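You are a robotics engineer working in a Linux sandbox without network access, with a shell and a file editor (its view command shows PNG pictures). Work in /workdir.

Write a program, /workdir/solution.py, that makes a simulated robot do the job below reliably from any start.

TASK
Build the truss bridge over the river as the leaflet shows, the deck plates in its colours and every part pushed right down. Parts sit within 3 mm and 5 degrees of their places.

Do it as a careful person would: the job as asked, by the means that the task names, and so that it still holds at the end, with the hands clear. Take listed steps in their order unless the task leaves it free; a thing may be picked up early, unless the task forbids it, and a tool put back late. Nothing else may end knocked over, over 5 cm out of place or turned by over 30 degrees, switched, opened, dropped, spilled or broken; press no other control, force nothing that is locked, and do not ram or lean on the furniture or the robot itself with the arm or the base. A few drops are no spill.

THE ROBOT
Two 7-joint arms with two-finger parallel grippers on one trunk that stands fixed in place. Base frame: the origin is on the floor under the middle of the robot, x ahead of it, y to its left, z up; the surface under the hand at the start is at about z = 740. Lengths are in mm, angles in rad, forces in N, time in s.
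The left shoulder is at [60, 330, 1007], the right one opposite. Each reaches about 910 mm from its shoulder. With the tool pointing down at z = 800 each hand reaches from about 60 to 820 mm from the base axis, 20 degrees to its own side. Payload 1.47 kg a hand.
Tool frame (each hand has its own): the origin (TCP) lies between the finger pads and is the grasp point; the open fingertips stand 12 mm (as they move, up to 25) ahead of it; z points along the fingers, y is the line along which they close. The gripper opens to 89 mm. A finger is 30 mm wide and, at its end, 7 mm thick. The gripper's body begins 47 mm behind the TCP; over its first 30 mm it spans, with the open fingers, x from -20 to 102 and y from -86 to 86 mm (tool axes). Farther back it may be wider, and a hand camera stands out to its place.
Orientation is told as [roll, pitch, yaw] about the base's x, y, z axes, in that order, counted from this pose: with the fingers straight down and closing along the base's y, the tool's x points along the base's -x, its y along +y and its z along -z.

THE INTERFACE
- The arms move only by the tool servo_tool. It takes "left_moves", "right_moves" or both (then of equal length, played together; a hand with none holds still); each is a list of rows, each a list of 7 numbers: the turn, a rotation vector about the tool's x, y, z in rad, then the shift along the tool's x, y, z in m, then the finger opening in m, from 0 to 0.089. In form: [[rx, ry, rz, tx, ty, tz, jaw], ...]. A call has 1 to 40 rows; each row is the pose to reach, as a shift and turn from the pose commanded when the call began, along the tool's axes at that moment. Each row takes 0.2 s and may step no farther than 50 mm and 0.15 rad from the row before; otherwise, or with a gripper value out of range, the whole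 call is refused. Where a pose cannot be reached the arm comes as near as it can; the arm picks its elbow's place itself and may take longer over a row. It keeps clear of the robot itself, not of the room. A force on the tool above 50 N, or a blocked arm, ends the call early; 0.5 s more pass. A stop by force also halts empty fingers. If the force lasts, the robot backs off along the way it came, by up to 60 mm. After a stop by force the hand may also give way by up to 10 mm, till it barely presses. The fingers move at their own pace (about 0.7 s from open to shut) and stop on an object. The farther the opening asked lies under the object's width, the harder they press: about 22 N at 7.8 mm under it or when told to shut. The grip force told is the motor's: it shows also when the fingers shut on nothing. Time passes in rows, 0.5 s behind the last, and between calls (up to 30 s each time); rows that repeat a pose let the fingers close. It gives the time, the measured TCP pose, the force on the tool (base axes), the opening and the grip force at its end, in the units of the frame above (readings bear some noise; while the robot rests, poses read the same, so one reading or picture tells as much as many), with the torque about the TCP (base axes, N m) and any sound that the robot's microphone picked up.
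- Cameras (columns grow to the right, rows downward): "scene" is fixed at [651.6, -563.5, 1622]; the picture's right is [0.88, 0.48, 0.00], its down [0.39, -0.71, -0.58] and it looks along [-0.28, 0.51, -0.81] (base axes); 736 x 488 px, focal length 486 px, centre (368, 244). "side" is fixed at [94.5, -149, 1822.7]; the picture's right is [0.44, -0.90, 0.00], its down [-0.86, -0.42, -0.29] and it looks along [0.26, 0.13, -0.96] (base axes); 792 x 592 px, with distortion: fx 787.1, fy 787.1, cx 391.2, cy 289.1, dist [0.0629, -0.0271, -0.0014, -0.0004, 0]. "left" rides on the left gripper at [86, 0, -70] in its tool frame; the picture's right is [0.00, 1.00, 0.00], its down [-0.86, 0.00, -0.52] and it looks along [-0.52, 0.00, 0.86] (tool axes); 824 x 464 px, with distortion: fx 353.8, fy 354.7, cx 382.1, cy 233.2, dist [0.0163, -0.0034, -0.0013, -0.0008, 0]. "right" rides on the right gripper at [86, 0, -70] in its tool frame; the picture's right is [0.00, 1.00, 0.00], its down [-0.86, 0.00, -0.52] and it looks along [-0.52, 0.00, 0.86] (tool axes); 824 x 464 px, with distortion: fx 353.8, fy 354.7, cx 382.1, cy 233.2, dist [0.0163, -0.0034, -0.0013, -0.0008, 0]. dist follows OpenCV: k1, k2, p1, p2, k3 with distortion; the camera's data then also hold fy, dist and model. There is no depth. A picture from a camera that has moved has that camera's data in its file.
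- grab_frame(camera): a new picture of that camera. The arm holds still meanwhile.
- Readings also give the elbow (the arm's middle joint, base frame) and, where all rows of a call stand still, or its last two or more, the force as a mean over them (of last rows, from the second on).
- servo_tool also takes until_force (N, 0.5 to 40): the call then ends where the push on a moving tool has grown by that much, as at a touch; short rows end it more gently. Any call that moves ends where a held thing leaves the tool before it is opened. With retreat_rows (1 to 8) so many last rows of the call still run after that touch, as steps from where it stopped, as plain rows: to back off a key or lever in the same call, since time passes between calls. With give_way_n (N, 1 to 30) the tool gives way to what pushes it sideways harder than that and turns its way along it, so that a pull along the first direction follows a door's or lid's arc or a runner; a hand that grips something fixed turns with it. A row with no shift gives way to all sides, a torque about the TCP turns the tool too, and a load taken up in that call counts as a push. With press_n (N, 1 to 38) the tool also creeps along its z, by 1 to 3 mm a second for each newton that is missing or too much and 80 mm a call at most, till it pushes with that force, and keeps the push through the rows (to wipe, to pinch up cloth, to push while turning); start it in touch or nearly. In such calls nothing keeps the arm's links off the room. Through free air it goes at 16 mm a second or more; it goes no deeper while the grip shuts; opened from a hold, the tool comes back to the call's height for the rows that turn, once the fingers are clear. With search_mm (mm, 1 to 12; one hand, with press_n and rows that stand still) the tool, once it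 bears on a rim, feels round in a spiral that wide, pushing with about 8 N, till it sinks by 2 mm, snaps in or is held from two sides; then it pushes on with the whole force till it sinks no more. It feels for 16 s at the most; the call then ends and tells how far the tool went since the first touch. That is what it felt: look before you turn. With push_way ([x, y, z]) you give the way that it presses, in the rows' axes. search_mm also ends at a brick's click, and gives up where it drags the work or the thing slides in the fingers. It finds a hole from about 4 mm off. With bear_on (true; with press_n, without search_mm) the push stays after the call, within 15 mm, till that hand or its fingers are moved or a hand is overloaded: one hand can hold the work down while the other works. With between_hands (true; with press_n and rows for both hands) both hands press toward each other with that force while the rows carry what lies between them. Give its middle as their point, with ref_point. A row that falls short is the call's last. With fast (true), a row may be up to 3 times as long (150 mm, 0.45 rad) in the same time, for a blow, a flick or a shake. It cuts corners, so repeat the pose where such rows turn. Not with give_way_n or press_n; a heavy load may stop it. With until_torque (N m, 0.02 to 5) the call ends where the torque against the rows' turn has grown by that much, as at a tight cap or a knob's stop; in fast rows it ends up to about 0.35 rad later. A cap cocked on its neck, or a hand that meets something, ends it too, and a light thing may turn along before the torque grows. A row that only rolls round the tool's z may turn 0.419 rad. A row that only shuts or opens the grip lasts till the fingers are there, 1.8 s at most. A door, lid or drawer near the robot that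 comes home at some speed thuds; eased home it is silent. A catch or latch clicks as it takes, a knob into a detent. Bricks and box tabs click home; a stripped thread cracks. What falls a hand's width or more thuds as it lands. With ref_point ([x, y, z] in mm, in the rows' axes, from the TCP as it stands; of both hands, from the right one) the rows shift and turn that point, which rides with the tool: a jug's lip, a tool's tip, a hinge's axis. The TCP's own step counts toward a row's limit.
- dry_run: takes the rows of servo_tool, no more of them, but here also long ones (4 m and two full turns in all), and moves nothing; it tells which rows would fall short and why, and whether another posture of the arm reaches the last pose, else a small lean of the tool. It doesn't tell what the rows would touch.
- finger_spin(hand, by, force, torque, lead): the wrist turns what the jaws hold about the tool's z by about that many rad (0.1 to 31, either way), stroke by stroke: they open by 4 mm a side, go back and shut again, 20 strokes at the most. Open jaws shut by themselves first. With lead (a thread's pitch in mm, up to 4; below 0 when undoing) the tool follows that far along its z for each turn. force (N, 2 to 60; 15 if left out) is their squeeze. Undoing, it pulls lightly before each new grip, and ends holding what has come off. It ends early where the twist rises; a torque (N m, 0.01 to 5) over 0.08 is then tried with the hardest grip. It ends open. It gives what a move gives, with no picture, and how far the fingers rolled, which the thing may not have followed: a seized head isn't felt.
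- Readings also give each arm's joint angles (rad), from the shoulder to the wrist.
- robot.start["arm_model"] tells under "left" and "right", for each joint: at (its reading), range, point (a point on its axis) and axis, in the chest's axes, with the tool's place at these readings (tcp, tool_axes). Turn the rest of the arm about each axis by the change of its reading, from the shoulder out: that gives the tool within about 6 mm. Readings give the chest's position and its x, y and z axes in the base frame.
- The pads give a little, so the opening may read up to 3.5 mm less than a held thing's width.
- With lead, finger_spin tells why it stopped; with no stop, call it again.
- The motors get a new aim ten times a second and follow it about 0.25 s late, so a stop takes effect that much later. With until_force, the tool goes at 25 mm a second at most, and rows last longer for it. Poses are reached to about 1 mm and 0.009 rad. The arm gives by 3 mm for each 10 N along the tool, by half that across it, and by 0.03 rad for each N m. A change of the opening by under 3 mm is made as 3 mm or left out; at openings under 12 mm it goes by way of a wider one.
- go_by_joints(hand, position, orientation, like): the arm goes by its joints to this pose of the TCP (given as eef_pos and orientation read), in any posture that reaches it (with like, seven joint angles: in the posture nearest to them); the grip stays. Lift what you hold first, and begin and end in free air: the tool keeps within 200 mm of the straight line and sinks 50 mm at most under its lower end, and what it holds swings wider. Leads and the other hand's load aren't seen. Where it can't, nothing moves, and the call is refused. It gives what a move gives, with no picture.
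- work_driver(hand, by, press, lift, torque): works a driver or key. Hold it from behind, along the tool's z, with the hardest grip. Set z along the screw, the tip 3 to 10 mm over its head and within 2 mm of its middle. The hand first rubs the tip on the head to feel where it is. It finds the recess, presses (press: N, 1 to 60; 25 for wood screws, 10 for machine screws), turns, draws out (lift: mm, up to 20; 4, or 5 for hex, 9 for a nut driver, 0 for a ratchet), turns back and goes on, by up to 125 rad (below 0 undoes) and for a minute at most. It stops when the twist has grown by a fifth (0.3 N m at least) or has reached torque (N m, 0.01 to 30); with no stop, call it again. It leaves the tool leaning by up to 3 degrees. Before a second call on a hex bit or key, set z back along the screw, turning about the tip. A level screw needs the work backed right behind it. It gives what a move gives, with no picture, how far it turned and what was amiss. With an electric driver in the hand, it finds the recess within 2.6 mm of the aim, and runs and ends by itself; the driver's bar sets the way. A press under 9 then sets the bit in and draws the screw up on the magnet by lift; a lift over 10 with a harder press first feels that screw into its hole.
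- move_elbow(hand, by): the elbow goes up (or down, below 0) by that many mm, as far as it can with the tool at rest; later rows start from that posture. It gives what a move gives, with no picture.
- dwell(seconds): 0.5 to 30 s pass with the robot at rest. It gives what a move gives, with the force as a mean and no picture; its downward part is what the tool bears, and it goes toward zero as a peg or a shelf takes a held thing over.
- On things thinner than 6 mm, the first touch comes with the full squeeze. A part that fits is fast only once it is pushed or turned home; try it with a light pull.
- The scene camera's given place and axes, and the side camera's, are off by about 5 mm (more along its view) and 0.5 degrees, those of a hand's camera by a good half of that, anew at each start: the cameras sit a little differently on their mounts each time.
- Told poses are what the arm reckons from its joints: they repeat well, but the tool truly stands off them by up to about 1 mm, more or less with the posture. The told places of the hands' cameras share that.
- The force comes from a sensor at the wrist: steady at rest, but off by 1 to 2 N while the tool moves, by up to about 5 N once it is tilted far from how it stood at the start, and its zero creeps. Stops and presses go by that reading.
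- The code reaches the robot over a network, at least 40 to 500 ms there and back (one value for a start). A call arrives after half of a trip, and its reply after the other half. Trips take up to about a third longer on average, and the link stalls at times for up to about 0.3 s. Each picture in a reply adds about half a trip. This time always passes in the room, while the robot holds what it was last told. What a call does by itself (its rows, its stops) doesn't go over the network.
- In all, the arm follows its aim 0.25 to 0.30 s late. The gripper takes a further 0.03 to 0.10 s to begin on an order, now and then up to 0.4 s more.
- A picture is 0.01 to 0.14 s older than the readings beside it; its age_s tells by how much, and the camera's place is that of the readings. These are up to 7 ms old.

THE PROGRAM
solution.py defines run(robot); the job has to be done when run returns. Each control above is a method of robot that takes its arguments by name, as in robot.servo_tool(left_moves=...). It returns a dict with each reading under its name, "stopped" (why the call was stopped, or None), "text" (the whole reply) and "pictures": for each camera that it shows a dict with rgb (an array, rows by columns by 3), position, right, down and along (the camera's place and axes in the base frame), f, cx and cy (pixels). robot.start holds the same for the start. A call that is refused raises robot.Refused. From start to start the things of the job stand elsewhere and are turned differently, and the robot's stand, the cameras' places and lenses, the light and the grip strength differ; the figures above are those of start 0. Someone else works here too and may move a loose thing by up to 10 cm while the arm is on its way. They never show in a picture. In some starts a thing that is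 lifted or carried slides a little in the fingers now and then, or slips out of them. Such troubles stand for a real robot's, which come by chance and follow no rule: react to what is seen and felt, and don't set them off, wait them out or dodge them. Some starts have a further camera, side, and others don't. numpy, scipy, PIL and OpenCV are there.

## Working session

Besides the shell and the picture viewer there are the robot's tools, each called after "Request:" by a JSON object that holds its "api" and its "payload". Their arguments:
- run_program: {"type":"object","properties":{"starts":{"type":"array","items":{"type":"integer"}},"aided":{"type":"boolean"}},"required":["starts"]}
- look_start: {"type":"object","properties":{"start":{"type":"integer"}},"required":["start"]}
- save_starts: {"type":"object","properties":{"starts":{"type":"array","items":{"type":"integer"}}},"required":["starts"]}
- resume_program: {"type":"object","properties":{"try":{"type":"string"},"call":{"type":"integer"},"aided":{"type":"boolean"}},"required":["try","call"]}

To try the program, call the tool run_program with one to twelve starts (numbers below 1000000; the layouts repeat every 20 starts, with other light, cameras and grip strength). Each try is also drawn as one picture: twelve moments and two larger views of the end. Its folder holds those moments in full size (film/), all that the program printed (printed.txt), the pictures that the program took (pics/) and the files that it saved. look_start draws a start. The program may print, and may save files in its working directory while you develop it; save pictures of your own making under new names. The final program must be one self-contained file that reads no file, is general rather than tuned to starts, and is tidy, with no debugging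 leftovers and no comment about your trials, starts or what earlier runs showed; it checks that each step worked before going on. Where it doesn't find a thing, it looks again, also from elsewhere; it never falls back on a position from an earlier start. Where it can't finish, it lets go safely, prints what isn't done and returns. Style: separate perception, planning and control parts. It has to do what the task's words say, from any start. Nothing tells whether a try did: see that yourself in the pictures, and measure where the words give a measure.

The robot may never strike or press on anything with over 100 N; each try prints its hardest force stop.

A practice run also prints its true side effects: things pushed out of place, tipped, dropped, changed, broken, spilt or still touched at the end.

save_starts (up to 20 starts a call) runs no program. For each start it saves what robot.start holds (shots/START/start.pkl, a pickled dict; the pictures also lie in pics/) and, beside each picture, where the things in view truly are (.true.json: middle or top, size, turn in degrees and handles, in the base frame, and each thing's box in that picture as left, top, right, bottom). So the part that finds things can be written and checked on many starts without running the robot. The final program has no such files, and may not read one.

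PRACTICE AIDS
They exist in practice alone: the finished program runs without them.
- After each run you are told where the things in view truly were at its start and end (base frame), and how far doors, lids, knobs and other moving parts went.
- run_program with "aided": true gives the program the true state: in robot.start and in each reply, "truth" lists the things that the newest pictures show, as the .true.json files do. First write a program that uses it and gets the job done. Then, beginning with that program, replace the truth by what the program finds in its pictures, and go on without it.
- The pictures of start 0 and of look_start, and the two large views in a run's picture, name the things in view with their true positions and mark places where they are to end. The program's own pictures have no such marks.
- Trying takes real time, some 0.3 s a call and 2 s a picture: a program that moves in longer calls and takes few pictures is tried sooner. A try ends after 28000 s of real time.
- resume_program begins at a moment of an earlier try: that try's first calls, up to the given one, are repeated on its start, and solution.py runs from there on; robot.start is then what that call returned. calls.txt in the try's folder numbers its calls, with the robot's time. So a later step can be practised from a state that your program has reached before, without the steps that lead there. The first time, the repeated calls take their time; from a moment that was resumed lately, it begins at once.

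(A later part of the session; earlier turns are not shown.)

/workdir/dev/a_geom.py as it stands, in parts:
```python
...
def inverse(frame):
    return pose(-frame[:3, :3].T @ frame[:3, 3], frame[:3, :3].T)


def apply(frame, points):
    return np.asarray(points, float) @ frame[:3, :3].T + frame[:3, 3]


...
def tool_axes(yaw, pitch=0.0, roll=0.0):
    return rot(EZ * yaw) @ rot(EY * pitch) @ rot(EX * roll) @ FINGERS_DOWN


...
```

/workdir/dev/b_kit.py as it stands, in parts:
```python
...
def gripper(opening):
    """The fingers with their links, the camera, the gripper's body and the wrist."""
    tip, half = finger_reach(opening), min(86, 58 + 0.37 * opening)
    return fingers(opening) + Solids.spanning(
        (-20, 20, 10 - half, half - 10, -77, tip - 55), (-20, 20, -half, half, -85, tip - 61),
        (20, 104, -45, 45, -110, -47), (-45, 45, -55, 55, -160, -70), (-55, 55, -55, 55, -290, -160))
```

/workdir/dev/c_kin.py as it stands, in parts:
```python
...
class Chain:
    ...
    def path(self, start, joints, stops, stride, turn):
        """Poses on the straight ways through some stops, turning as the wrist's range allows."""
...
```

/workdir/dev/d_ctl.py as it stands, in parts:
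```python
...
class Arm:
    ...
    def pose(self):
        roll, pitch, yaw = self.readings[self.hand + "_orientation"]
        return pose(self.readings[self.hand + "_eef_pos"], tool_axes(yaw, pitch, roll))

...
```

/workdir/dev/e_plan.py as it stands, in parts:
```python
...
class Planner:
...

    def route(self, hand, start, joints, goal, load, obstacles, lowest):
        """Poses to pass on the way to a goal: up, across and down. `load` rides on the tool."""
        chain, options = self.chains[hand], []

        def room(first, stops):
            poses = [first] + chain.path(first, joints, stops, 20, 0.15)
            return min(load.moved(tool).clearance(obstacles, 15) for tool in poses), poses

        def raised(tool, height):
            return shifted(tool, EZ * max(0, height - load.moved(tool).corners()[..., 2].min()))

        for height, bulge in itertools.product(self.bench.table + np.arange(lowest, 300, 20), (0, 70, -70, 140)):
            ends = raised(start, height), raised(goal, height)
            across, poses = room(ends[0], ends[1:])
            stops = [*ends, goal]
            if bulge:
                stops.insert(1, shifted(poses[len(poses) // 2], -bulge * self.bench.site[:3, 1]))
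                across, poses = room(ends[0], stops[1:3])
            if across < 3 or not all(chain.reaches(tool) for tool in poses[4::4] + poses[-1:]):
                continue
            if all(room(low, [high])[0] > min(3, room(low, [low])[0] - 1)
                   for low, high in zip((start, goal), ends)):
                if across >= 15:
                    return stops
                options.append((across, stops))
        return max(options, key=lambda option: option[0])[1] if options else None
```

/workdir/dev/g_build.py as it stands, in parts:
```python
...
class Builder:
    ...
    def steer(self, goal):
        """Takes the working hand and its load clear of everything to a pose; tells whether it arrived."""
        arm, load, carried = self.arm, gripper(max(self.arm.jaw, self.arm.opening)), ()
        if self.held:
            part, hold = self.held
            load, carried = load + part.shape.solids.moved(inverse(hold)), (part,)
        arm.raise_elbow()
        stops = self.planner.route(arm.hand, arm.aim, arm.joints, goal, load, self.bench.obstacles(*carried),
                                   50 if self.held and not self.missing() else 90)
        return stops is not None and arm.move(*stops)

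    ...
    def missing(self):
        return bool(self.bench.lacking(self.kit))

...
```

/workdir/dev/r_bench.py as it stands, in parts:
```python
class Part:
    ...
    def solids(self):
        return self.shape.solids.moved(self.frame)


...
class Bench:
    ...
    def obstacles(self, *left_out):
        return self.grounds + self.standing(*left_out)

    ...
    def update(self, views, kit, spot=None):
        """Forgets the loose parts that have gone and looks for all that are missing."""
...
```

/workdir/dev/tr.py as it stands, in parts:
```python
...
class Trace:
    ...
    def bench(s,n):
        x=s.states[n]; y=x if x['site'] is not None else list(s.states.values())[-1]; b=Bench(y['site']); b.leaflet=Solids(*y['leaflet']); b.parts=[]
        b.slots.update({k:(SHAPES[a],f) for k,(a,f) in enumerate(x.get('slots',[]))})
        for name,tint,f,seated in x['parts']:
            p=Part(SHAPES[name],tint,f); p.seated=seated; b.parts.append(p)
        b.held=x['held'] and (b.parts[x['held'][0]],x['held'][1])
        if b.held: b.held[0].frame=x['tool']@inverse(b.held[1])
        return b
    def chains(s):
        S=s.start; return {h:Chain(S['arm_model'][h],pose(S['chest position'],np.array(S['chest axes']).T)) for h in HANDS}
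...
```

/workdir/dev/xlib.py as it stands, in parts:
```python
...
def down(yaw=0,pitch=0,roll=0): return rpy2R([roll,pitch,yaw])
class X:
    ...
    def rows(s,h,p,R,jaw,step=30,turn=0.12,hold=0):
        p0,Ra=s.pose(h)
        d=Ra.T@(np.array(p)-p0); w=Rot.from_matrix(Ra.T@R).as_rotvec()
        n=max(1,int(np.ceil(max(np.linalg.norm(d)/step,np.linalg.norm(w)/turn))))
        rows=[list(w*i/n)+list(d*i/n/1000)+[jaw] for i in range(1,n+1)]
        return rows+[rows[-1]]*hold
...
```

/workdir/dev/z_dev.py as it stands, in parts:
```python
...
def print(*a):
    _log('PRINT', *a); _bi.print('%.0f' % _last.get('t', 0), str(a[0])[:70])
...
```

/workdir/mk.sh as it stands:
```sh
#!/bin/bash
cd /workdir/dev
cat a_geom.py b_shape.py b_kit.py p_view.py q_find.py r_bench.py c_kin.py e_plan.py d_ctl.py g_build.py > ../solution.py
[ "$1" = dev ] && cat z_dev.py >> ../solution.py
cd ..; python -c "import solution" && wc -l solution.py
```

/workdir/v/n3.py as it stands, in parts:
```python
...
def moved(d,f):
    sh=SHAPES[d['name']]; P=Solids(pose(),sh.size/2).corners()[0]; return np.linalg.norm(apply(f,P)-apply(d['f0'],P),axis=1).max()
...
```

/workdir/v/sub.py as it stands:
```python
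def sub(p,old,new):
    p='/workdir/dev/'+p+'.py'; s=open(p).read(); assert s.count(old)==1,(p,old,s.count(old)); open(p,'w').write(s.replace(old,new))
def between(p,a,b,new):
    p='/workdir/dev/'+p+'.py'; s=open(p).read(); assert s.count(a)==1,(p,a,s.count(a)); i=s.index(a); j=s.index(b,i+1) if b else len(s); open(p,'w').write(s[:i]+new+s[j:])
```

```bash
cd /workdir && export OMP_NUM_THREADS=1 OPENBLAS_NUM_THREADS=1 && cat dev/tr.py | head -50; for r in 022 023 024 025; do python v/drops.py $r 2>&1 | cut -c1-150; done
```

```text
# offline access to traces:  from tr import *;  T=Trace('009_start101')
import sys,os,glob,pickle,numpy as np,cv2,time
sys.path.insert(0,'/workdir/dev'); sys.path.insert(0,'/workdir')
from data import code,draw,draw_solids,G,true_pose,NAME
from mont import mont
exec(code('a_geom','b_shape','b_kit','p_view','q_find','r_bench','c_kin','e_plan','d_ctl','g_build'),globals()); G.update(globals())
np.set_printoptions(precision=2,suppress=True,linewidth=190)
SHAPES={s.name:s for s in (BASE,PIER,GIRDER,PLATE,TRUSS,TIE)}
class Trace:
    def __init__(s,run):
        s.dir=f'/workdir/runs/{run}'; s.start,s.calls,st=pickle.load(open(s.dir+'/trace.pkl','rb')); s.states={x['call']:x for x in st}
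        s.files=sorted([f for f in glob.glob(s.dir+'/pics/*.png') if not os.path.basename(f).startswith('000')],key=lambda f:int(os.path.basename(f).split('_')[0]))
        s.file=dict(zip(s.states,s.files))
    def picture(s,n):
        p=dict(next(iter(s.calls[n-1][2]['pictures'].values()))); p['rgb']=cv2.imread(s.file[n])[:,:,::-1]; return p
    def truth(s,n): return s.calls[n-1][2].get('truth') or []
    def final(s,hand): return [x for x in s.states.values() if x['hand']==hand][-1]
    def seat(s,hand):
        f=s.final(hand)
        if 'seat' in f: return f['seat']
        if hand not in s.__dict__:
            N=[n for n in s.states if s.states[n]['hand']==hand][:5]; p=s.picture(N[0])
            seat=inverse(s.states[N[0]]['tool'])@pose(p['position'],Rotation.from_matrix(np.array([p[k] for k in('right','down','along')]).T).as_matrix())
            s.__dict__[hand]=calibrate([s.view(n,seat) for n in N[1:]],seat,list(s.states.values())[-1]['site'])
        return s.__dict__[hand][0]
    def view(s,n,seat=None):
        x=s.states[n]; f=s.final(x['hand']); p=s.picture(n)
        v=View(p,x['tool'],x['opening'],s.seat(x['hand']) if seat is None else seat,f['cast']); v.rgb=p['rgb']; v.opening=x['opening']; v.n=n
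        return v
    def bench(s,n):
        x=s.states[n]; y=x if x['site'] is not None else list(s.states.values())[-1]; b=Bench(y['site']); b.leaflet=Solids(*y['leaflet']); b.parts=[]
        b.slots.update({k:(SHAPES[a],f) for k,(a,f) in enumerate(x.get('slots',[]))})
        for name,tint,f,seated in x['parts']:
            p=Part(SHAPES[name],tint,f); p.seated=seated; b.parts.append(p)
        b.held=x['held'] and (b.parts[x['held'][0]],x['held'][1])
        if b.held: b.held[0].frame=x['tool']@inverse(b.held[1])
        return b
    def chains(s):
        S=s.start; return {h:Chain(S['arm_model'][h],pose(S['chest position'],np.array(S['chest axes']).T)) for h in HANDS}
    def show(s,n,k=1,marks=True):
        v=s.view(n); b=s.bench(n)
        im=draw(v,[(p.shape,p.frame) for p in b.parts]+[(BASE,b.site)] if marks else [],k,blockers=b.standing().grown(-0.3))
        cv2.putText(im,f'#{n}',(5,18),0,0.6,(0,255,255),2); return im
if __name__=='__main__':   # tr.py run marks cols scale n...
    T=Trace(sys.argv[1]); mont([T.show(int(n),float(sys.argv[4]),sys.argv[2]=='1') for n in sys.argv[5:]],'/workdir/v/a.png',int(sys.argv[3]))
411 #114 plate REAL tool [-300, 52, 98] -> None | +11s Move left blue plate
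416 #339 tie REAL tool [212, -52, 112] -> None | +15s Move right wood tie
421 #73 pier REAL tool [-304, 6, 86] -> None | +11s Move left wood pier
421 #278 truss REAL tool [0, 87, 184] -> None | +18s Move left wood truss
434 #134 plate REAL tool [292, 146, 98] -> None | +17s Move right blue plate
435 #50 pier REAL tool [-214, 26, 78] -> None | +11s Move left wood pier
441 #93 girder REAL tool [-1, -102, 47] -> None | +14s Move left wood girder
447 #72 pier REAL tool [-176, 134, 78] -> None | +12s Move left wood pier
447 #211 plate REAL tool [-368, -92, 48] -> None | +22s Move left yellow plate
447 #231 plate REAL tool [-285, -67, 101] -> None | +0s PRINT The part slipped
450 #71 pier REAL tool [388, 134, 87] -> None | +13s Move right wood pier
464 #179 plate REAL tool [361, -75, 52] -> None | +18s Move right yellow plate
474 #317 tie REAL tool [-246, 30, 62] -> None | +19s Move left wood tie
```

```bash
cd /workdir && export OMP_NUM_THREADS=1 OPENBLAS_NUM_THREADS=1 && python - <<'E'
import sys; sys.path.insert(0,'v')
from sub import *
sub('e_plan','''    def route(self, hand, start, joints, goal, load, obstacles, lowest):
        """Poses to pass on the way to a goal: up, across and down. `load` rides on the tool."""
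''','''    def ways(self, start, goal, lowest, carrying):
        """The heights and sideways bulges to try for a route, the best first.

        A part is kept away from the table's edge, where it would be lost if it slipped.
        """
        ways = list(itertools.product(self.bench.table + np.arange(lowest, 300, 20), (0, 70, -70, 140)))
        if carrying:
            middle = apply(inverse(self.bench.site), (start + goal)[:3, 3] / 2)[1]
            ways.sort(key=lambda way: (middle - way[1] < min(middle, -30), way[0] + abs(way[1]) / 2))
        return ways

    def route(self, hand, start, joints, goal, load, obstacles, ways):
        """Poses to pass on the way to a goal: up, across and down. `load` rides on the tool."""
''')
sub('e_plan','''        for height, bulge in itertools.product(self.bench.table + np.arange(lowest, 300, 20), (0, 70, -70, 140)):
''','''        for height, bulge in ways:
''')
sub('g_build','''        stops = self.planner.route(arm.hand, arm.aim, arm.joints, goal, load, self.bench.obstacles(*carried),
                                   50 if self.held and not self.missing() else 90)
''','''        ways = self.planner.ways(arm.aim, goal, 50 if carried and not self.missing() else 90, bool(carried))
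        stops = self.planner.route(arm.hand, arm.aim, arm.joints, goal, load, self.bench.obstacles(*carried), ways)
''')
E
cat > v/edge2.py <<'E'
import sys; sys.path.insert(0,'/workdir/dev')
from tr import *
rows_out=[]
for d in sorted(sum((glob.glob(f'runs/{r}_start*') for r in sys.argv[1:]),[])):
    T=Trace(d[5:]); chains=T.chains(); last=dict(T.start); seen=set()
    for i,(n,k,rep) in enumerate(T.calls):
        if isinstance(rep,str): continue
        if n=='servo_tool':
            hand=[a for a in k if a.endswith('_moves')][0][:-6]; rows=np.array(k[hand+'_moves'])
            nx=[m for m in T.states if m>i][:1]
            if last[hand+'_finger_force']>10 and last[hand+'_opening']>3 and rows[0,6]==0 and nx and T.states[nx[0]]['held'] and nx[0] not in seen and np.abs(rows[:,3:6]).max()>0.04:
                seen.add(nx[0]); b=T.bench(nx[0]); pl=Planner(b,chains); part,hold=b.held
                r,p,y=last[hand+'_orientation']; S=pose(last[hand+'_eef_pos'],tool_axes(y,p,r)); goal=T.states[nx[0]]['tool']
                load=gripper(last[hand+'_opening'])+part.shape.solids.moved(inverse(hold)); J=np.array(last[hand+'_joint angles']); res=[]
                for carrying in (False,True):
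                    t0=time.process_time(); st=pl.route(hand,S,J,goal,load,b.obstacles(part),pl.ways(S,goal,50,carrying)); dt=time.process_time()-t0
                    if st is None: res.append(None); continue
                    P=apply(inverse(b.site),np.array([(s@inverse(hold))[:3,3] for s in [S]+st]))
                    res.append((P[1:-1,1].min()-min(P[0,1],P[-1,1],-30),P[1,2],P[:,2].max(),len(st),dt,P[0],P[-1]))
                rows_out.append((d[5:],i+1,part.shape.name,res))
        last.update(rep)
pickle.dump(rows_out,open(f'v/edge_{sys.argv[1]}.pkl','wb'))
E
(python v/edge2.py 024 022 & python v/edge2.py 025 023; wait)
python - <<'E'
import pickle,numpy as np
R=pickle.load(open('/workdir/v/edge_024.pkl','rb'))+pickle.load(open('/workdir/v/edge_025.pkl','rb'))
print(len(R),'none old/new',sum(r[3][0] is None for r in R),sum(r[3][1] is None for r in R))
R=[r for r in R if r[3][0] and r[3][1]]
for nm in ('pier','girder','plate','truss','tie'):
    Q=[r for r in R if r[2]==nm]
    for k,t in enumerate(('old','new')):
        A=np.array([r[3][k][:5] for r in Q])
        print(nm,t,len(Q),'edgeward',(A[:,0]<-10).sum(),'start z mean %.0f'%A[:,1].mean(),'max z mean %.0f max %.0f'%(A[:,2].mean(),A[:,2].max()),'bulged',(A[:,3]==4).sum(),'cpu max %.1f'%A[:,4].max())
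for r in R:
    o,n=r[3]
    if n[0]<-10 or n[2]>o[2]+25: print(r[:3],np.round(o[:4]),np.round(n[:4]),n[5].round(),n[6].round())
E
```

```text
744 none old/new 1 1
pier old 125 edgeward 0 start z mean 63 max z mean 67 max 116 bulged 10 cpu max 0.3
pier new 125 edgeward 0 start z mean 64 max z mean 68 max 116 bulged 2 cpu max 0.1
girder old 50 edgeward 44 start z mean 39 max z mean 80 max 83 bulged 49 cpu max 0.1
girder new 50 edgeward 0 start z mean 76 max z mean 82 max 83 bulged 0 cpu max 0.0
plate old 303 edgeward 134 start z mean 58 max z mean 91 max 158 bulged 169 cpu max 0.3
plate new 303 edgeward 0 start z mean 70 max z mean 92 max 158 bulged 16 cpu max 0.3
truss old 96 edgeward 1 start z mean 143 max z mean 143 max 181 bulged 1 cpu max 0.4
truss new 96 edgeward 0 start z mean 143 max z mean 144 max 221 bulged 0 cpu max 0.2
tie old 169 edgeward 15 start z mean 131 max z mean 144 max 164 bulged 28 cpu max 0.4
tie new 169 edgeward 0 start z mean 135 max z mean 145 max 164 bulged 2 cpu max 0.2
('024_start444', 328, 'tie') [-63.  41.  41.   4.] [ 0. 81. 81.  3.] [-180.  -46.   31.] [-275.  -31.   31.]
('024_start456', 303, 'tie') [ 0. 38. 38.  4.] [ 0. 78. 78.  3.] [ 223. -152.   18.] [225. -30.  28.]
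('024_start456', 338, 'tie') [-48.  96.  96.   4.] [  1. 136. 136.   3.] [226.   2.  67.] [225. -29.  31.]
('023_start421', 294, 'truss') [-29. 142. 181.   4.] [  0. 182. 221.   3.] [ 0. 65. 63.] [ -1. -32. 113.]
('023_start424', 282, 'tie') [-63.  41.  41.   4.] [ 0. 81. 81.  3.] [-181.  -46.   31.] [-275.  -31.   31.]
('025_start463', 106, 'girder') [-123.   37.   37.    4.] [ 0. 77. 77.  3.] [-29. -98.  28.] [-460.  -60.   17.]
```

```bash
cd /workdir && ./mk.sh && diff final_026.py solution.py; awk 'length>120' solution.py | wc -l
```

```text
2155 solution.py
1587c1587,1598
<     def route(self, hand, start, joints, goal, load, obstacles, lowest):
---
>     def ways(self, start, goal, lowest, carrying):
>         """The heights and sideways bulges to try for a route, the best first.
> 
>         A part is kept away from the table's edge, where it would be lost if it slipped.
>         """
>         ways = list(itertools.product(self.bench.table + np.arange(lowest, 300, 20), (0, 70, -70, 140)))
>         if carrying:
>             middle = apply(inverse(self.bench.site), (start + goal)[:3, 3] / 2)[1]
>             ways.sort(key=lambda way: (middle - way[1] < min(middle, -30), way[0] + abs(way[1]) / 2))
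>         return ways
> 
>     def route(self, hand, start, joints, goal, load, obstacles, ways):
1598c1609
<         for height, bulge in itertools.product(self.bench.table + np.arange(lowest, 300, 20), (0, 70, -70, 140)):
---
>         for height, bulge in ways:
1752,1753c1763,1764
<         stops = self.planner.route(arm.hand, arm.aim, arm.joints, goal, load, self.bench.obstacles(*carried),
<                                    50 if self.held and not self.missing() else 90)
---
>         ways = self.planner.ways(arm.aim, goal, 50 if carried and not self.missing() else 90, bool(carried))
>         stops = self.planner.route(arm.hand, arm.aim, arm.joints, goal, load, self.bench.obstacles(*carried), ways)
0
```

Request:
{"api": "run_program", "payload": {"starts": [520,521,522,523,524,525,526,527,528,529,530,531], "aided": false}}

```text
start 520: the program ran to its end; ended at 759 s after 365 calls; force stops 0; side effects: none; picture: runs/028_start520/film.png
truly, at the start (base frame, mm): bridge pier middle [470.0, 295.0, 782.0], turned -90.0 degrees; bridge pier middle [476.0, -255.0, 780.0], turned -132.0 degrees; pegged girder middle [269.0, 60.0, 760.0], turned -90.0 degrees; deck plate middle [312.0, -389.0, 745.0], turned 70.0 degrees; deck plate middle [313.0, 414.0, 756.0], turned 69.0 degrees; deck plate middle [409.0, 382.0, 756.0], turned 38.0 degrees; deck plate middle [565.0, -327.0, 751.0], turned 166.0 degrees; deck plate middle [371.0, -172.0, 756.0], turned 104.0 degrees; deck plate middle [628.0, 334.0, 745.0], turned 116.0 degrees; side truss middle [473.0, 60.0, 798.0], turned -90.0 degrees; side truss middle [523.0, 60.0, 798.0], turned -90.0 degrees; notched tie middle [341.0, 265.0, 759.0], turned 101.0 degrees; notched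 tie middle [320.0, 327.0, 759.0], turned -90.0 degrees; notched tie middle [559.0, -241.0, 748.0], turned 2.0 degrees; river base middle [370.0, 60.0, 758.0], turned -90.0 degrees; bridge project board middle [395.0, 60.0, 752.0], turned -90.0 degrees
truly, at the end (base frame, mm): bridge pier middle [371.0, 165.0, 785.0], turned -90.0 degrees; bridge pier middle [371.0, -45.0, 785.0], turned -90.0 degrees; pegged girder middle [370.0, 61.0, 814.0], turned -90.0 degrees; deck plate middle [371.0, -49.0, 820.0], turned 90.0 degrees; deck plate middle [370.0, 127.0, 820.0], turned 90.0 degrees; deck plate middle [371.0, 83.0, 820.0], turned -90.0 degrees; deck plate middle [370.0, 39.0, 820.0], turned -90.0 degrees; deck plate middle [371.0, -5.0, 820.0], turned 90.0 degrees; deck plate middle [370.0, 171.0, 820.0], turned 90.0 degrees; side truss middle [340.0, 60.0, 839.0], turned -90.0 degrees; side truss middle [402.0, 61.0, 839.0], turned -90.0 degrees; notched tie middle [371.0, 135.0, 882.0], turned 91.0 degrees; notched tie middle [371.0, 60.0, 882.0], turned -89.0 degrees; notched tie middle [372.0, -15.0, 882.0], turned 91.0 degrees; red plug middle [496.0, -469.0, 747.0], turned -1.0 degrees; green plug middle [466.0, -569.0, 747.0], turned -1.0 degrees
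The part slipped out of the fingers.
The bridge is built.

start 521: the program ran to its end; ended at 810 s after 394 calls; force stops 0; side effects: none; picture: runs/028_start521/film.png
truly, at the start (base frame, mm): bridge pier middle [374.0, 345.0, 780.0], turned -176.0 degrees; bridge pier middle [282.0, -210.0, 780.0], turned 149.0 degrees; pegged girder middle [269.0, 10.0, 760.0], turned -90.0 degrees; deck plate middle [429.0, -379.0, 753.0], turned 115.0 degrees; deck plate middle [305.0, 345.0, 756.0], turned -90.0 degrees; deck plate middle [443.0, 342.0, 756.0], turned -151.0 degrees; deck plate middle [560.0, -305.0, 753.0], turned -126.0 degrees; deck plate middle [337.0, -334.0, 756.0], turned 59.0 degrees; deck plate middle [586.0, 287.0, 745.0], turned 70.0 degrees; side truss middle [473.0, 10.0, 798.0], turned -90.0 degrees; side truss middle [523.0, 10.0, 798.0], turned -90.0 degrees; notched tie middle [346.0, 237.0, 759.0], turned 107.0 degrees; notched tie middle [320.0, 277.0, 759.0], turned -90.0 degrees; notched tie middle [370.0, -221.0, 759.0], turned 38.0 degrees; river base middle [370.0, 10.0, 758.0], turned -90.0 degrees; bridge project board middle [395.0, 10.0, 752.0], turned -90.0 degrees
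truly, at the end (base frame, mm): bridge pier middle [371.0, 115.0, 785.0], turned 90.0 degrees; bridge pier middle [370.0, -95.0, 785.0], turned -90.0 degrees; pegged girder middle [370.0, 10.0, 814.0], turned -90.0 degrees; deck plate middle [371.0, -100.0, 820.0], turned 90.0 degrees; deck plate middle [371.0, 76.0, 820.0], turned -90.0 degrees; deck plate middle [371.0, 32.0, 820.0], turned 91.0 degrees; deck plate middle [370.0, -12.0, 820.0], turned -89.0 degrees; deck plate middle [371.0, -56.0, 820.0], turned 91.0 degrees; deck plate middle [370.0, 120.0, 820.0], turned -90.0 degrees; side truss middle [339.0, 9.0, 839.0], turned -90.0 degrees; side truss middle [401.0, 10.0, 839.0], turned -90.0 degrees; notched tie middle [371.0, 84.0, 882.0], turned 91.0 degrees; notched tie middle [370.0, 10.0, 882.0], turned -89.0 degrees; notched tie middle [370.0, -65.0, 882.0], turned 91.0 degrees; red plug middle [496.0, -519.0, 747.0], turned -1.0 degrees; green plug middle [466.0, -619.0, 747.0], turned -1.0 degrees
The fingers did not close on the pier.
The bridge is built.

start 522: the program ran to its end; ended at 602 s after 364 calls; force stops 0; side effects: none; picture: runs/028_start522/film.png
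truly, at the start (base frame, mm): bridge pier middle [497.0, 259.0, 780.0], turned -84.0 degrees; bridge pier middle [264.0, -231.0, 780.0], turned -24.0 degrees; pegged girder middle [269.0, 60.0, 760.0], turned -90.0 degrees; deck plate middle [387.0, -146.0, 756.0], turned -49.0 degrees; deck plate middle [326.0, 424.0, 756.0], turned -100.0 degrees; deck plate middle [395.0, 395.0, 756.0], turned -90.0 degrees; deck plate middle [426.0, -310.0, 756.0], turned 89.0 degrees; deck plate middle [338.0, -333.0, 752.0], turned 84.0 degrees; deck plate middle [521.0, 421.0, 756.0], turned 40.0 degrees; side truss middle [473.0, 60.0, 798.0], turned -90.0 degrees; side truss middle [523.0, 60.0, 798.0], turned -90.0 degrees; notched tie middle [320.0, 278.0, 759.0], turned -90.0 degrees; notched tie middle [320.0, 327.0, 759.0], turned -90.0 degrees; notched tie middle [250.0, -336.0, 748.0], turned 72.0 degrees; river base middle [370.0, 60.0, 758.0], turned -90.0 degrees; bridge project board middle [395.0, 60.0, 752.0], turned -90.0 degrees
truly, at the end (base frame, mm): bridge pier middle [370.0, 165.0, 785.0], turned -90.0 degrees; bridge pier middle [370.0, -45.0, 785.0], turned -90.0 degrees; pegged girder middle [370.0, 60.0, 814.0], turned -90.0 degrees; deck plate middle [371.0, -50.0, 820.0], turned -90.0 degrees; deck plate middle [370.0, 126.0, 820.0], turned -90.0 degrees; deck plate middle [370.0, 82.0, 820.0], turned -90.0 degrees; deck plate middle [370.0, 38.0, 820.0], turned 90.0 degrees; deck plate middle [370.0, -6.0, 820.0], turned -89.0 degrees; deck plate middle [370.0, 170.0, 820.0], turned 90.0 degrees; side truss middle [339.0, 61.0, 839.0], turned -90.0 degrees; side truss middle [401.0, 59.0, 839.0], turned -90.0 degrees; notched tie middle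 [370.0, 135.0, 882.0], turned -91.0 degrees; notched tie middle [370.0, -15.0, 882.0], turned -91.0 degrees; notched tie middle [370.0, 60.0, 882.0], turned -91.0 degrees; red plug middle [496.0, -469.0, 747.0], turned -1.0 degrees; green plug middle [466.0, -569.0, 747.0], turned -1.0 degrees
The part slipped out of the fingers.
The bridge is built.

start 523: the program ran to its end; ended at 617 s after 362 calls; force stops 0; side effects: none; picture: runs/028_start523/film.png
truly, at the start (base frame, mm): bridge pier middle [564.0, 243.0, 780.0], turned 96.0 degrees; bridge pier middle [489.0, -462.0, 769.0], turned -127.0 degrees; pegged girder middle [319.0, -40.0, 760.0], turned -90.0 degrees; deck plate middle [376.0, -450.0, 745.0], turned -88.0 degrees; deck plate middle [341.0, 279.0, 756.0], turned 170.0 degrees; deck plate middle [445.0, 295.0, 756.0], turned -90.0 degrees; deck plate middle [515.0, -346.0, 756.0], turned 31.0 degrees; deck plate middle [281.0, -342.0, 754.0], turned 64.0 degrees; deck plate middle [528.0, 313.0, 756.0], turned 83.0 degrees; side truss middle [523.0, -40.0, 798.0], turned -90.0 degrees; side truss middle [573.0, -40.0, 798.0], turned -90.0 degrees; notched tie middle [370.0, 178.0, 759.0], turned -90.0 degrees; notched tie middle [495.0, 149.0, 759.0], turned 77.0 degrees; notched tie middle [577.0, -251.0, 759.0], turned -178.0 degrees; river base middle [420.0, -40.0, 758.0], turned -90.0 degrees; bridge project board middle [445.0, -40.0, 752.0], turned -90.0 degrees
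truly, at the end (base frame, mm): bridge pier middle [421.0, 65.0, 785.0], turned 90.0 degrees; bridge pier middle [420.0, -145.0, 785.0], turned -90.0 degrees; pegged girder middle [420.0, -40.0, 814.0], turned -90.0 degrees; deck plate middle [420.0, -150.0, 820.0], turned -91.0 degrees; deck plate middle [420.0, 26.0, 820.0], turned 89.0 degrees; deck plate middle [419.0, -18.0, 820.0], turned -90.0 degrees; deck plate middle [420.0, -61.0, 820.0], turned 90.0 degrees; deck plate middle [420.0, -106.0, 820.0], turned 90.0 degrees; deck plate middle [420.0, 70.0, 820.0], turned 89.0 degrees; side truss middle [390.0, -40.0, 839.0], turned -90.0 degrees; side truss middle [452.0, -41.0, 839.0], turned -90.0 degrees; notched tie middle [420.0, -40.0, 882.0], turned -91.0 degrees; notched tie middle [421.0, 35.0, 882.0], turned 89.0 degrees; notched tie middle [420.0, -116.0, 882.0], turned -91.0 degrees; red plug middle [546.0, -569.0, 747.0], turned -1.0 degrees; folded blue t-shirt middle [630.0, 501.0, 771.0], turned -89.0 degrees
The part slipped out of the fingers.
The bridge is built.

start 524: the program ran to its end; ended at 643 s after 356 calls; force stops 0; side effects: none; picture: runs/028_start524/film.png
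truly, at the start (base frame, mm): bridge pier middle [318.0, 288.0, 780.0], turned 81.0 degrees; bridge pier middle [539.0, -244.0, 781.0], turned -95.0 degrees; pegged girder middle [269.0, 10.0, 760.0], turned -90.0 degrees; deck plate middle [339.0, -237.0, 756.0], turned -65.0 degrees; deck plate middle [305.0, 345.0, 756.0], turned -90.0 degrees; deck plate middle [412.0, 386.0, 756.0], turned -75.0 degrees; deck plate middle [382.0, -431.0, 745.0], turned 37.0 degrees; deck plate middle [283.0, -349.0, 756.0], turned -4.0 degrees; deck plate middle [532.0, 387.0, 756.0], turned -132.0 degrees; side truss middle [473.0, 10.0, 798.0], turned -90.0 degrees; side truss middle [523.0, 10.0, 798.0], turned -90.0 degrees; notched tie middle [320.0, 228.0, 759.0], turned -90.0 degrees; notched tie middle [323.0, 191.0, 759.0], turned 91.0 degrees; notched tie middle [244.0, -293.0, 759.0], turned 83.0 degrees; river base middle [370.0, 10.0, 758.0], turned -90.0 degrees; bridge project board middle [395.0, 10.0, 752.0], turned -90.0 degrees
truly, at the end (base frame, mm): bridge pier middle [370.0, 115.0, 785.0], turned 90.0 degrees; bridge pier middle [370.0, -95.0, 785.0], turned -90.0 degrees; pegged girder middle [370.0, 9.0, 814.0], turned -90.0 degrees; deck plate middle [370.0, -100.0, 820.0], turned -89.0 degrees; deck plate middle [369.0, 75.0, 820.0], turned -90.0 degrees; deck plate middle [369.0, 32.0, 820.0], turned -90.0 degrees; deck plate middle [370.0, -13.0, 820.0], turned 90.0 degrees; deck plate middle [370.0, -56.0, 820.0], turned -90.0 degrees; deck plate middle [369.0, 119.0, 820.0], turned -90.0 degrees; side truss middle [339.0, 9.0, 839.0], turned -90.0 degrees; side truss middle [401.0, 10.0, 839.0], turned -90.0 degrees; notched tie middle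 [370.0, 85.0, 882.0], turned -90.0 degrees; notched tie middle [369.0, 10.0, 882.0], turned -90.0 degrees; notched tie middle [371.0, -65.0, 882.0], turned 91.0 degrees; red plug middle [496.0, -519.0, 747.0], turned -1.0 degrees; green plug middle [466.0, -619.0, 747.0], turned -1.0 degrees
The bridge is built.

start 525: the program ran to its end; ended at 706 s after 378 calls; force stops 0; side effects: none; picture: runs/028_start525/film.png
truly, at the start (base frame, mm): bridge pier middle [546.0, 341.0, 780.0], turned -93.0 degrees; bridge pier middle [467.0, -354.0, 770.0], turned -146.0 degrees; pegged girder middle [234.0, 80.0, 758.0], turned -90.0 degrees; deck plate middle [400.0, -193.0, 756.0], turned -23.0 degrees; deck plate middle [305.0, 395.0, 756.0], turned -90.0 degrees; deck plate middle [383.0, 361.0, 756.0], turned -112.0 degrees; deck plate middle [507.0, -241.0, 756.0], turned -77.0 degrees; deck plate middle [370.0, -383.0, 745.0], turned -159.0 degrees; deck plate middle [466.0, 439.0, 756.0], turned -75.0 degrees; side truss middle [473.0, 60.0, 798.0], turned -90.0 degrees; side truss middle [523.0, 60.0, 798.0], turned -90.0 degrees; notched tie middle [306.0, 276.0, 759.0], turned 123.0 degrees; notched tie middle [454.0, 251.0, 759.0], turned 107.0 degrees; notched tie middle [272.0, -354.0, 748.0], turned -56.0 degrees; river base middle [370.0, 60.0, 758.0], turned -90.0 degrees; bridge project board middle [395.0, 60.0, 752.0], turned -90.0 degrees
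truly, at the end (base frame, mm): bridge pier middle [370.0, 165.0, 785.0], turned -91.0 degrees; bridge pier middle [369.0, -45.0, 785.0], turned -91.0 degrees; pegged girder middle [370.0, 60.0, 814.0], turned -90.0 degrees; deck plate middle [370.0, -50.0, 820.0], turned -89.0 degrees; deck plate middle [370.0, 126.0, 820.0], turned -90.0 degrees; deck plate middle [370.0, 82.0, 820.0], turned -90.0 degrees; deck plate middle [370.0, 38.0, 820.0], turned -90.0 degrees; deck plate middle [370.0, -6.0, 820.0], turned -90.0 degrees; deck plate middle [371.0, 169.0, 820.0], turned -90.0 degrees; side truss middle [339.0, 60.0, 839.0], turned -90.0 degrees; side truss middle [401.0, 59.0, 839.0], turned -90.0 degrees; notched tie middle [369.0, -15.0, 882.0], turned 89.0 degrees; notched tie middle [370.0, 135.0, 882.0], turned 89.0 degrees; notched tie middle [370.0, 59.0, 882.0], turned 89.0 degrees; red plug middle [496.0, -469.0, 747.0], turned -1.0 degrees; green plug middle [466.0, -569.0, 747.0], turned -1.0 degrees
The fingers did not close on the plate.
The bridge is built.

start 526: the program ran to its end; ended at 885 s after 452 calls; force stops 0; side effects: none; picture: runs/028_start526/film.png
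truly, at the start (base frame, mm): bridge pier middle [409.0, 262.0, 767.0], turned -87.0 degrees; bridge pier middle [366.0, -266.0, 767.0], turned -40.0 degrees; pegged girder middle [269.0, -40.0, 760.0], turned -90.0 degrees; deck plate middle [420.0, -489.0, 745.0], turned -3.0 degrees; deck plate middle [305.0, 295.0, 756.0], turned -90.0 degrees; deck plate middle [400.0, 338.0, 756.0], turned -41.0 degrees; deck plate middle [541.0, -373.0, 756.0], turned 156.0 degrees; deck plate middle [250.0, -485.0, 745.0], turned 12.0 degrees; deck plate middle [518.0, 299.0, 756.0], turned 134.0 degrees; side truss middle [473.0, -40.0, 798.0], turned -90.0 degrees; side truss middle [523.0, -40.0, 798.0], turned -90.0 degrees; notched tie middle [378.0, 150.0, 759.0], turned 84.0 degrees; notched tie middle [299.0, 223.0, 759.0], turned -76.0 degrees; notched tie middle [486.0, -461.0, 754.0], turned -168.0 degrees; river base middle [370.0, -40.0, 758.0], turned -90.0 degrees; bridge project board middle [395.0, -40.0, 752.0], turned -90.0 degrees
truly, at the end (base frame, mm): bridge pier middle [370.0, 65.0, 785.0], turned 90.0 degrees; bridge pier middle [369.0, -145.0, 785.0], turned -90.0 degrees; pegged girder middle [370.0, -40.0, 814.0], turned -91.0 degrees; deck plate middle [368.0, -149.0, 820.0], turned 89.0 degrees; deck plate middle [370.0, 27.0, 820.0], turned -91.0 degrees; deck plate middle [369.0, -17.0, 820.0], turned -91.0 degrees; deck plate middle [370.0, -61.0, 820.0], turned -90.0 degrees; deck plate middle [369.0, -106.0, 820.0], turned 90.0 degrees; deck plate middle [370.0, 70.0, 820.0], turned 89.0 degrees; side truss middle [338.0, -39.0, 839.0], turned -90.0 degrees; side truss middle [400.0, -41.0, 839.0], turned -90.0 degrees; notched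 tie middle [370.0, -40.0, 882.0], turned -92.0 degrees; notched tie middle [370.0, 35.0, 882.0], turned -91.0 degrees; notched tie middle [369.0, -115.0, 882.0], turned -91.0 degrees; red plug middle [496.0, -569.0, 747.0], turned -1.0 degrees; folded blue t-shirt middle [580.0, 500.0, 771.0], turned -89.0 degrees
The fingers met something on their way to the plate.
The bridge is built.

start 527: the program ran to its end; ended at 783 s after 370 calls; force stops 0; side effects: none; picture: runs/028_start527/film.png
truly, at the start (base frame, mm): bridge pier middle [502.0, 188.0, 780.0], turned -83.0 degrees; bridge pier middle [484.0, -151.0, 767.0], turned -59.0 degrees; pegged girder middle [269.0, 10.0, 760.0], turned -90.0 degrees; deck plate middle [484.0, -433.0, 745.0], turned -106.0 degrees; deck plate middle [275.0, 378.0, 756.0], turned -37.0 degrees; deck plate middle [395.0, 345.0, 756.0], turned -90.0 degrees; deck plate middle [561.0, -281.0, 753.0], turned -30.0 degrees; deck plate middle [325.0, -337.0, 756.0], turned 148.0 degrees; deck plate middle [650.0, 352.0, 745.0], turned -162.0 degrees; side truss middle [473.0, 10.0, 798.0], turned -90.0 degrees; side truss middle [523.0, 10.0, 798.0], turned -90.0 degrees; notched tie middle [341.0, 228.0, 759.0], turned -94.0 degrees; notched tie middle [388.0, 299.0, 759.0], turned 93.0 degrees; notched tie middle [348.0, -227.0, 759.0], turned -176.0 degrees; river base middle [370.0, 10.0, 758.0], turned -90.0 degrees; bridge project board middle [395.0, 10.0, 752.0], turned -90.0 degrees
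truly, at the end (base frame, mm): bridge pier middle [370.0, 115.0, 785.0], turned -90.0 degrees; bridge pier middle [370.0, -95.0, 785.0], turned -90.0 degrees; pegged girder middle [370.0, 10.0, 814.0], turned -90.0 degrees; deck plate middle [369.0, -101.0, 820.0], turned -90.0 degrees; deck plate middle [371.0, 76.0, 820.0], turned -90.0 degrees; deck plate middle [371.0, 31.0, 820.0], turned -90.0 degrees; deck plate middle [370.0, -13.0, 820.0], turned 90.0 degrees; deck plate middle [370.0, -57.0, 820.0], turned -91.0 degrees; deck plate middle [371.0, 120.0, 820.0], turned 90.0 degrees; side truss middle [339.0, 11.0, 839.0], turned -90.0 degrees; side truss middle [401.0, 10.0, 839.0], turned -90.0 degrees; notched tie middle [370.0, 85.0, 882.0], turned -91.0 degrees; notched tie middle [370.0, 11.0, 882.0], turned 89.0 degrees; notched tie middle [370.0, -64.0, 882.0], turned -91.0 degrees; red plug middle [496.0, -519.0, 747.0], turned -1.0 degrees; green plug middle [466.0, -619.0, 747.0], turned -1.0 degrees
The bridge is built.

start 528: the program ran to its end; ended at 922 s after 421 calls; force stops 0; side effects: none; picture: runs/028_start528/film.png
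truly, at the start (base frame, mm): bridge pier middle [629.0, 228.0, 770.0], turned 49.0 degrees; bridge pier middle [445.0, -274.0, 781.0], turned -123.0 degrees; pegged girder middle [319.0, -40.0, 760.0], turned -90.0 degrees; deck plate middle [473.0, -358.0, 756.0], turned 34.0 degrees; deck plate middle [392.0, 230.0, 756.0], turned 2.0 degrees; deck plate middle [476.0, 254.0, 756.0], turned 178.0 degrees; deck plate middle [610.0, -384.0, 752.0], turned 0.0 degrees; deck plate middle [353.0, -449.0, 745.0], turned -2.0 degrees; deck plate middle [562.0, 316.0, 756.0], turned -36.0 degrees; side truss middle [523.0, -40.0, 798.0], turned -90.0 degrees; side truss middle [573.0, -40.0, 798.0], turned -90.0 degrees; notched tie middle [331.0, 161.0, 759.0], turned -173.0 degrees; notched tie middle [506.0, 165.0, 759.0], turned 79.0 degrees; notched tie middle [268.0, -339.0, 748.0], turned 10.0 degrees; river base middle [420.0, -40.0, 758.0], turned -90.0 degrees; bridge project board middle [445.0, -40.0, 752.0], turned -90.0 degrees
truly, at the end (base frame, mm): bridge pier middle [419.0, 64.0, 785.0], turned -90.0 degrees; bridge pier middle [420.0, -146.0, 785.0], turned -90.0 degrees; pegged girder middle [421.0, -41.0, 814.0], turned -90.0 degrees; deck plate middle [421.0, -151.0, 820.0], turned 90.0 degrees; deck plate middle [421.0, 24.0, 820.0], turned -90.0 degrees; deck plate middle [421.0, -20.0, 820.0], turned 90.0 degrees; deck plate middle [420.0, -63.0, 820.0], turned 90.0 degrees; deck plate middle [421.0, -107.0, 820.0], turned -89.0 degrees; deck plate middle [420.0, 69.0, 820.0], turned -89.0 degrees; side truss middle [389.0, -40.0, 839.0], turned -90.0 degrees; side truss middle [451.0, -41.0, 839.0], turned -90.0 degrees; notched tie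 middle [419.0, 35.0, 882.0], turned 89.0 degrees; notched tie middle [420.0, -40.0, 882.0], turned 89.0 degrees; notched tie middle [420.0, -115.0, 882.0], turned 90.0 degrees; red plug middle [546.0, -569.0, 747.0], turned -1.0 degrees; green plug middle [516.0, -669.0, 747.0], turned -1.0 degrees
The fingers did not close on the pier.
The bridge is built.

start 529: the program ran to its end; ended at 580 s after 345 calls; force stops 0; side effects: none; picture: runs/028_start529/film.png
truly, at the start (base frame, mm): bridge pier middle [603.0, 386.0, 756.0], turned 150.0 degrees; bridge pier middle [485.0, -273.0, 780.0], turned 26.0 degrees; pegged girder middle [269.0, 60.0, 760.0], turned -90.0 degrees; deck plate middle [400.0, -237.0, 756.0], turned -10.0 degrees; deck plate middle [375.0, 319.0, 756.0], turned -180.0 degrees; deck plate middle [457.0, 347.0, 756.0], turned 81.0 degrees; deck plate middle [608.0, -286.0, 745.0], turned 164.0 degrees; deck plate middle [406.0, -364.0, 745.0], turned -73.0 degrees; deck plate middle [494.0, 420.0, 756.0], turned 18.0 degrees; side truss middle [473.0, 60.0, 798.0], turned -90.0 degrees; side truss middle [523.0, 60.0, 798.0], turned -90.0 degrees; notched tie middle [331.0, 266.0, 759.0], turned 77.0 degrees; notched tie middle [297.0, 340.0, 759.0], turned -71.0 degrees; notched tie middle [285.0, -196.0, 759.0], turned -47.0 degrees; river base middle [370.0, 60.0, 758.0], turned -90.0 degrees; bridge project board middle [395.0, 60.0, 752.0], turned -90.0 degrees
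truly, at the end (base frame, mm): bridge pier middle [370.0, 165.0, 785.0], turned 90.0 degrees; bridge pier middle [370.0, -45.0, 785.0], turned 90.0 degrees; pegged girder middle [370.0, 60.0, 814.0], turned -90.0 degrees; deck plate middle [369.0, -50.0, 820.0], turned 90.0 degrees; deck plate middle [370.0, 126.0, 820.0], turned 90.0 degrees; deck plate middle [370.0, 82.0, 820.0], turned 90.0 degrees; deck plate middle [369.0, 39.0, 820.0], turned -90.0 degrees; deck plate middle [369.0, -5.0, 820.0], turned -90.0 degrees; deck plate middle [370.0, 170.0, 820.0], turned -90.0 degrees; side truss middle [339.0, 61.0, 839.0], turned -90.0 degrees; side truss middle [401.0, 60.0, 839.0], turned -90.0 degrees; notched tie middle [370.0, 135.0, 882.0], turned 90.0 degrees; notched tie middle [370.0, 60.0, 882.0], turned -90.0 degrees; notched tie middle [370.0, -14.0, 882.0], turned -91.0 degrees; red plug middle [496.0, -469.0, 747.0], turned -1.0 degrees; green plug middle [466.0, -569.0, 747.0], turned -1.0 degrees
The bridge is built.

start 530: the program ran to its end; ended at 644 s after 367 calls; force stops 0; side effects: none; picture: runs/028_start530/film.png
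truly, at the start (base frame, mm): bridge pier middle [548.0, 204.0, 780.0], turned 168.0 degrees; bridge pier middle [522.0, -513.0, 769.0], turned 127.0 degrees; pegged girder middle [269.0, -90.0, 760.0], turned -90.0 degrees; deck plate middle [394.0, -551.0, 745.0], turned 180.0 degrees; deck plate middle [277.0, 289.0, 756.0], turned -56.0 degrees; deck plate middle [368.0, 248.0, 756.0], turned -171.0 degrees; deck plate middle [474.0, -418.0, 756.0], turned 102.0 degrees; deck plate middle [251.0, -496.0, 751.0], turned 32.0 degrees; deck plate middle [446.0, 240.0, 756.0], turned 50.0 degrees; side truss middle [473.0, -90.0, 798.0], turned -90.0 degrees; side truss middle [523.0, -90.0, 798.0], turned -90.0 degrees; notched tie middle [360.0, 99.0, 759.0], turned 85.0 degrees; notched tie middle [347.0, 173.0, 759.0], turned -66.0 degrees; notched tie middle [246.0, -339.0, 759.0], turned -21.0 degrees; river base middle [370.0, -90.0, 758.0], turned -90.0 degrees; bridge project board middle [395.0, -90.0, 752.0], turned -90.0 degrees
truly, at the end (base frame, mm): bridge pier middle [370.0, 16.0, 785.0], turned 90.0 degrees; bridge pier middle [371.0, -194.0, 785.0], turned 90.0 degrees; pegged girder middle [370.0, -90.0, 814.0], turned -90.0 degrees; deck plate middle [370.0, -200.0, 820.0], turned -90.0 degrees; deck plate middle [370.0, -23.0, 820.0], turned -90.0 degrees; deck plate middle [369.0, -68.0, 820.0], turned 90.0 degrees; deck plate middle [370.0, -111.0, 820.0], turned 91.0 degrees; deck plate middle [370.0, -156.0, 820.0], turned 90.0 degrees; deck plate middle [370.0, 20.0, 820.0], turned 90.0 degrees; side truss middle [339.0, -90.0, 839.0], turned -90.0 degrees; side truss middle [401.0, -90.0, 839.0], turned -90.0 degrees; notched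 tie middle [370.0, -90.0, 882.0], turned -90.0 degrees; notched tie middle [371.0, -15.0, 882.0], turned -90.0 degrees; notched tie middle [370.0, -165.0, 882.0], turned 90.0 degrees; red plug middle [496.0, -619.0, 747.0], turned -1.0 degrees; folded blue t-shirt middle [580.0, 451.0, 771.0], turned -89.0 degrees
The bridge is built.

start 531: the program ran to its end; ended at 777 s after 376 calls; force stops 0; side effects: none; picture: runs/028_start531/film.png
truly, at the start (base frame, mm): bridge pier middle [498.0, 320.0, 780.0], turned 175.0 degrees; bridge pier middle [432.0, -183.0, 780.0], turned -35.0 degrees; pegged girder middle [419.0, 60.0, 760.0], turned -90.0 degrees; deck plate middle [517.0, -257.0, 756.0], turned 35.0 degrees; deck plate middle [435.0, 377.0, 756.0], turned -2.0 degrees; deck plate middle [571.0, 370.0, 756.0], turned 89.0 degrees; deck plate middle [672.0, -309.0, 756.0], turned -11.0 degrees; deck plate middle [408.0, -322.0, 756.0], turned 168.0 degrees; deck plate middle [806.0, 300.0, 745.0], turned 0.0 degrees; side truss middle [623.0, 60.0, 798.0], turned -90.0 degrees; side truss middle [673.0, 60.0, 798.0], turned -90.0 degrees; notched tie middle [568.0, 435.0, 759.0], turned 127.0 degrees; notched tie middle [655.0, 411.0, 759.0], turned 34.0 degrees; notched tie middle [561.0, -374.0, 748.0], turned -112.0 degrees; river base middle [520.0, 60.0, 758.0], turned -90.0 degrees; bridge project board middle [545.0, 60.0, 752.0], turned -90.0 degrees
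truly, at the end (base frame, mm): bridge pier middle [521.0, 164.0, 785.0], turned 89.0 degrees; bridge pier middle [520.0, -46.0, 785.0], turned -91.0 degrees; pegged girder middle [520.0, 60.0, 814.0], turned -90.0 degrees; deck plate middle [519.0, -50.0, 820.0], turned 90.0 degrees; deck plate middle [520.0, 126.0, 820.0], turned -90.0 degrees; deck plate middle [520.0, 82.0, 820.0], turned 90.0 degrees; deck plate middle [520.0, 38.0, 820.0], turned 89.0 degrees; deck plate middle [519.0, -6.0, 820.0], turned -92.0 degrees; deck plate middle [520.0, 170.0, 820.0], turned -90.0 degrees; side truss middle [490.0, 61.0, 839.0], turned -90.0 degrees; side truss middle [552.0, 59.0, 839.0], turned -90.0 degrees; notched tie middle [521.0, 135.0, 882.0], turned 88.0 degrees; notched tie middle [521.0, 60.0, 882.0], turned -91.0 degrees; notched tie middle [520.0, -15.0, 882.0], turned -92.0 degrees; red plug middle [646.0, -469.0, 747.0], turned -1.0 degrees; green plug middle [616.0, -569.0, 747.0], turned -1.0 degrees
The part slipped out of the fingers.
The part slipped out of the fingers.
The bridge is built.
```

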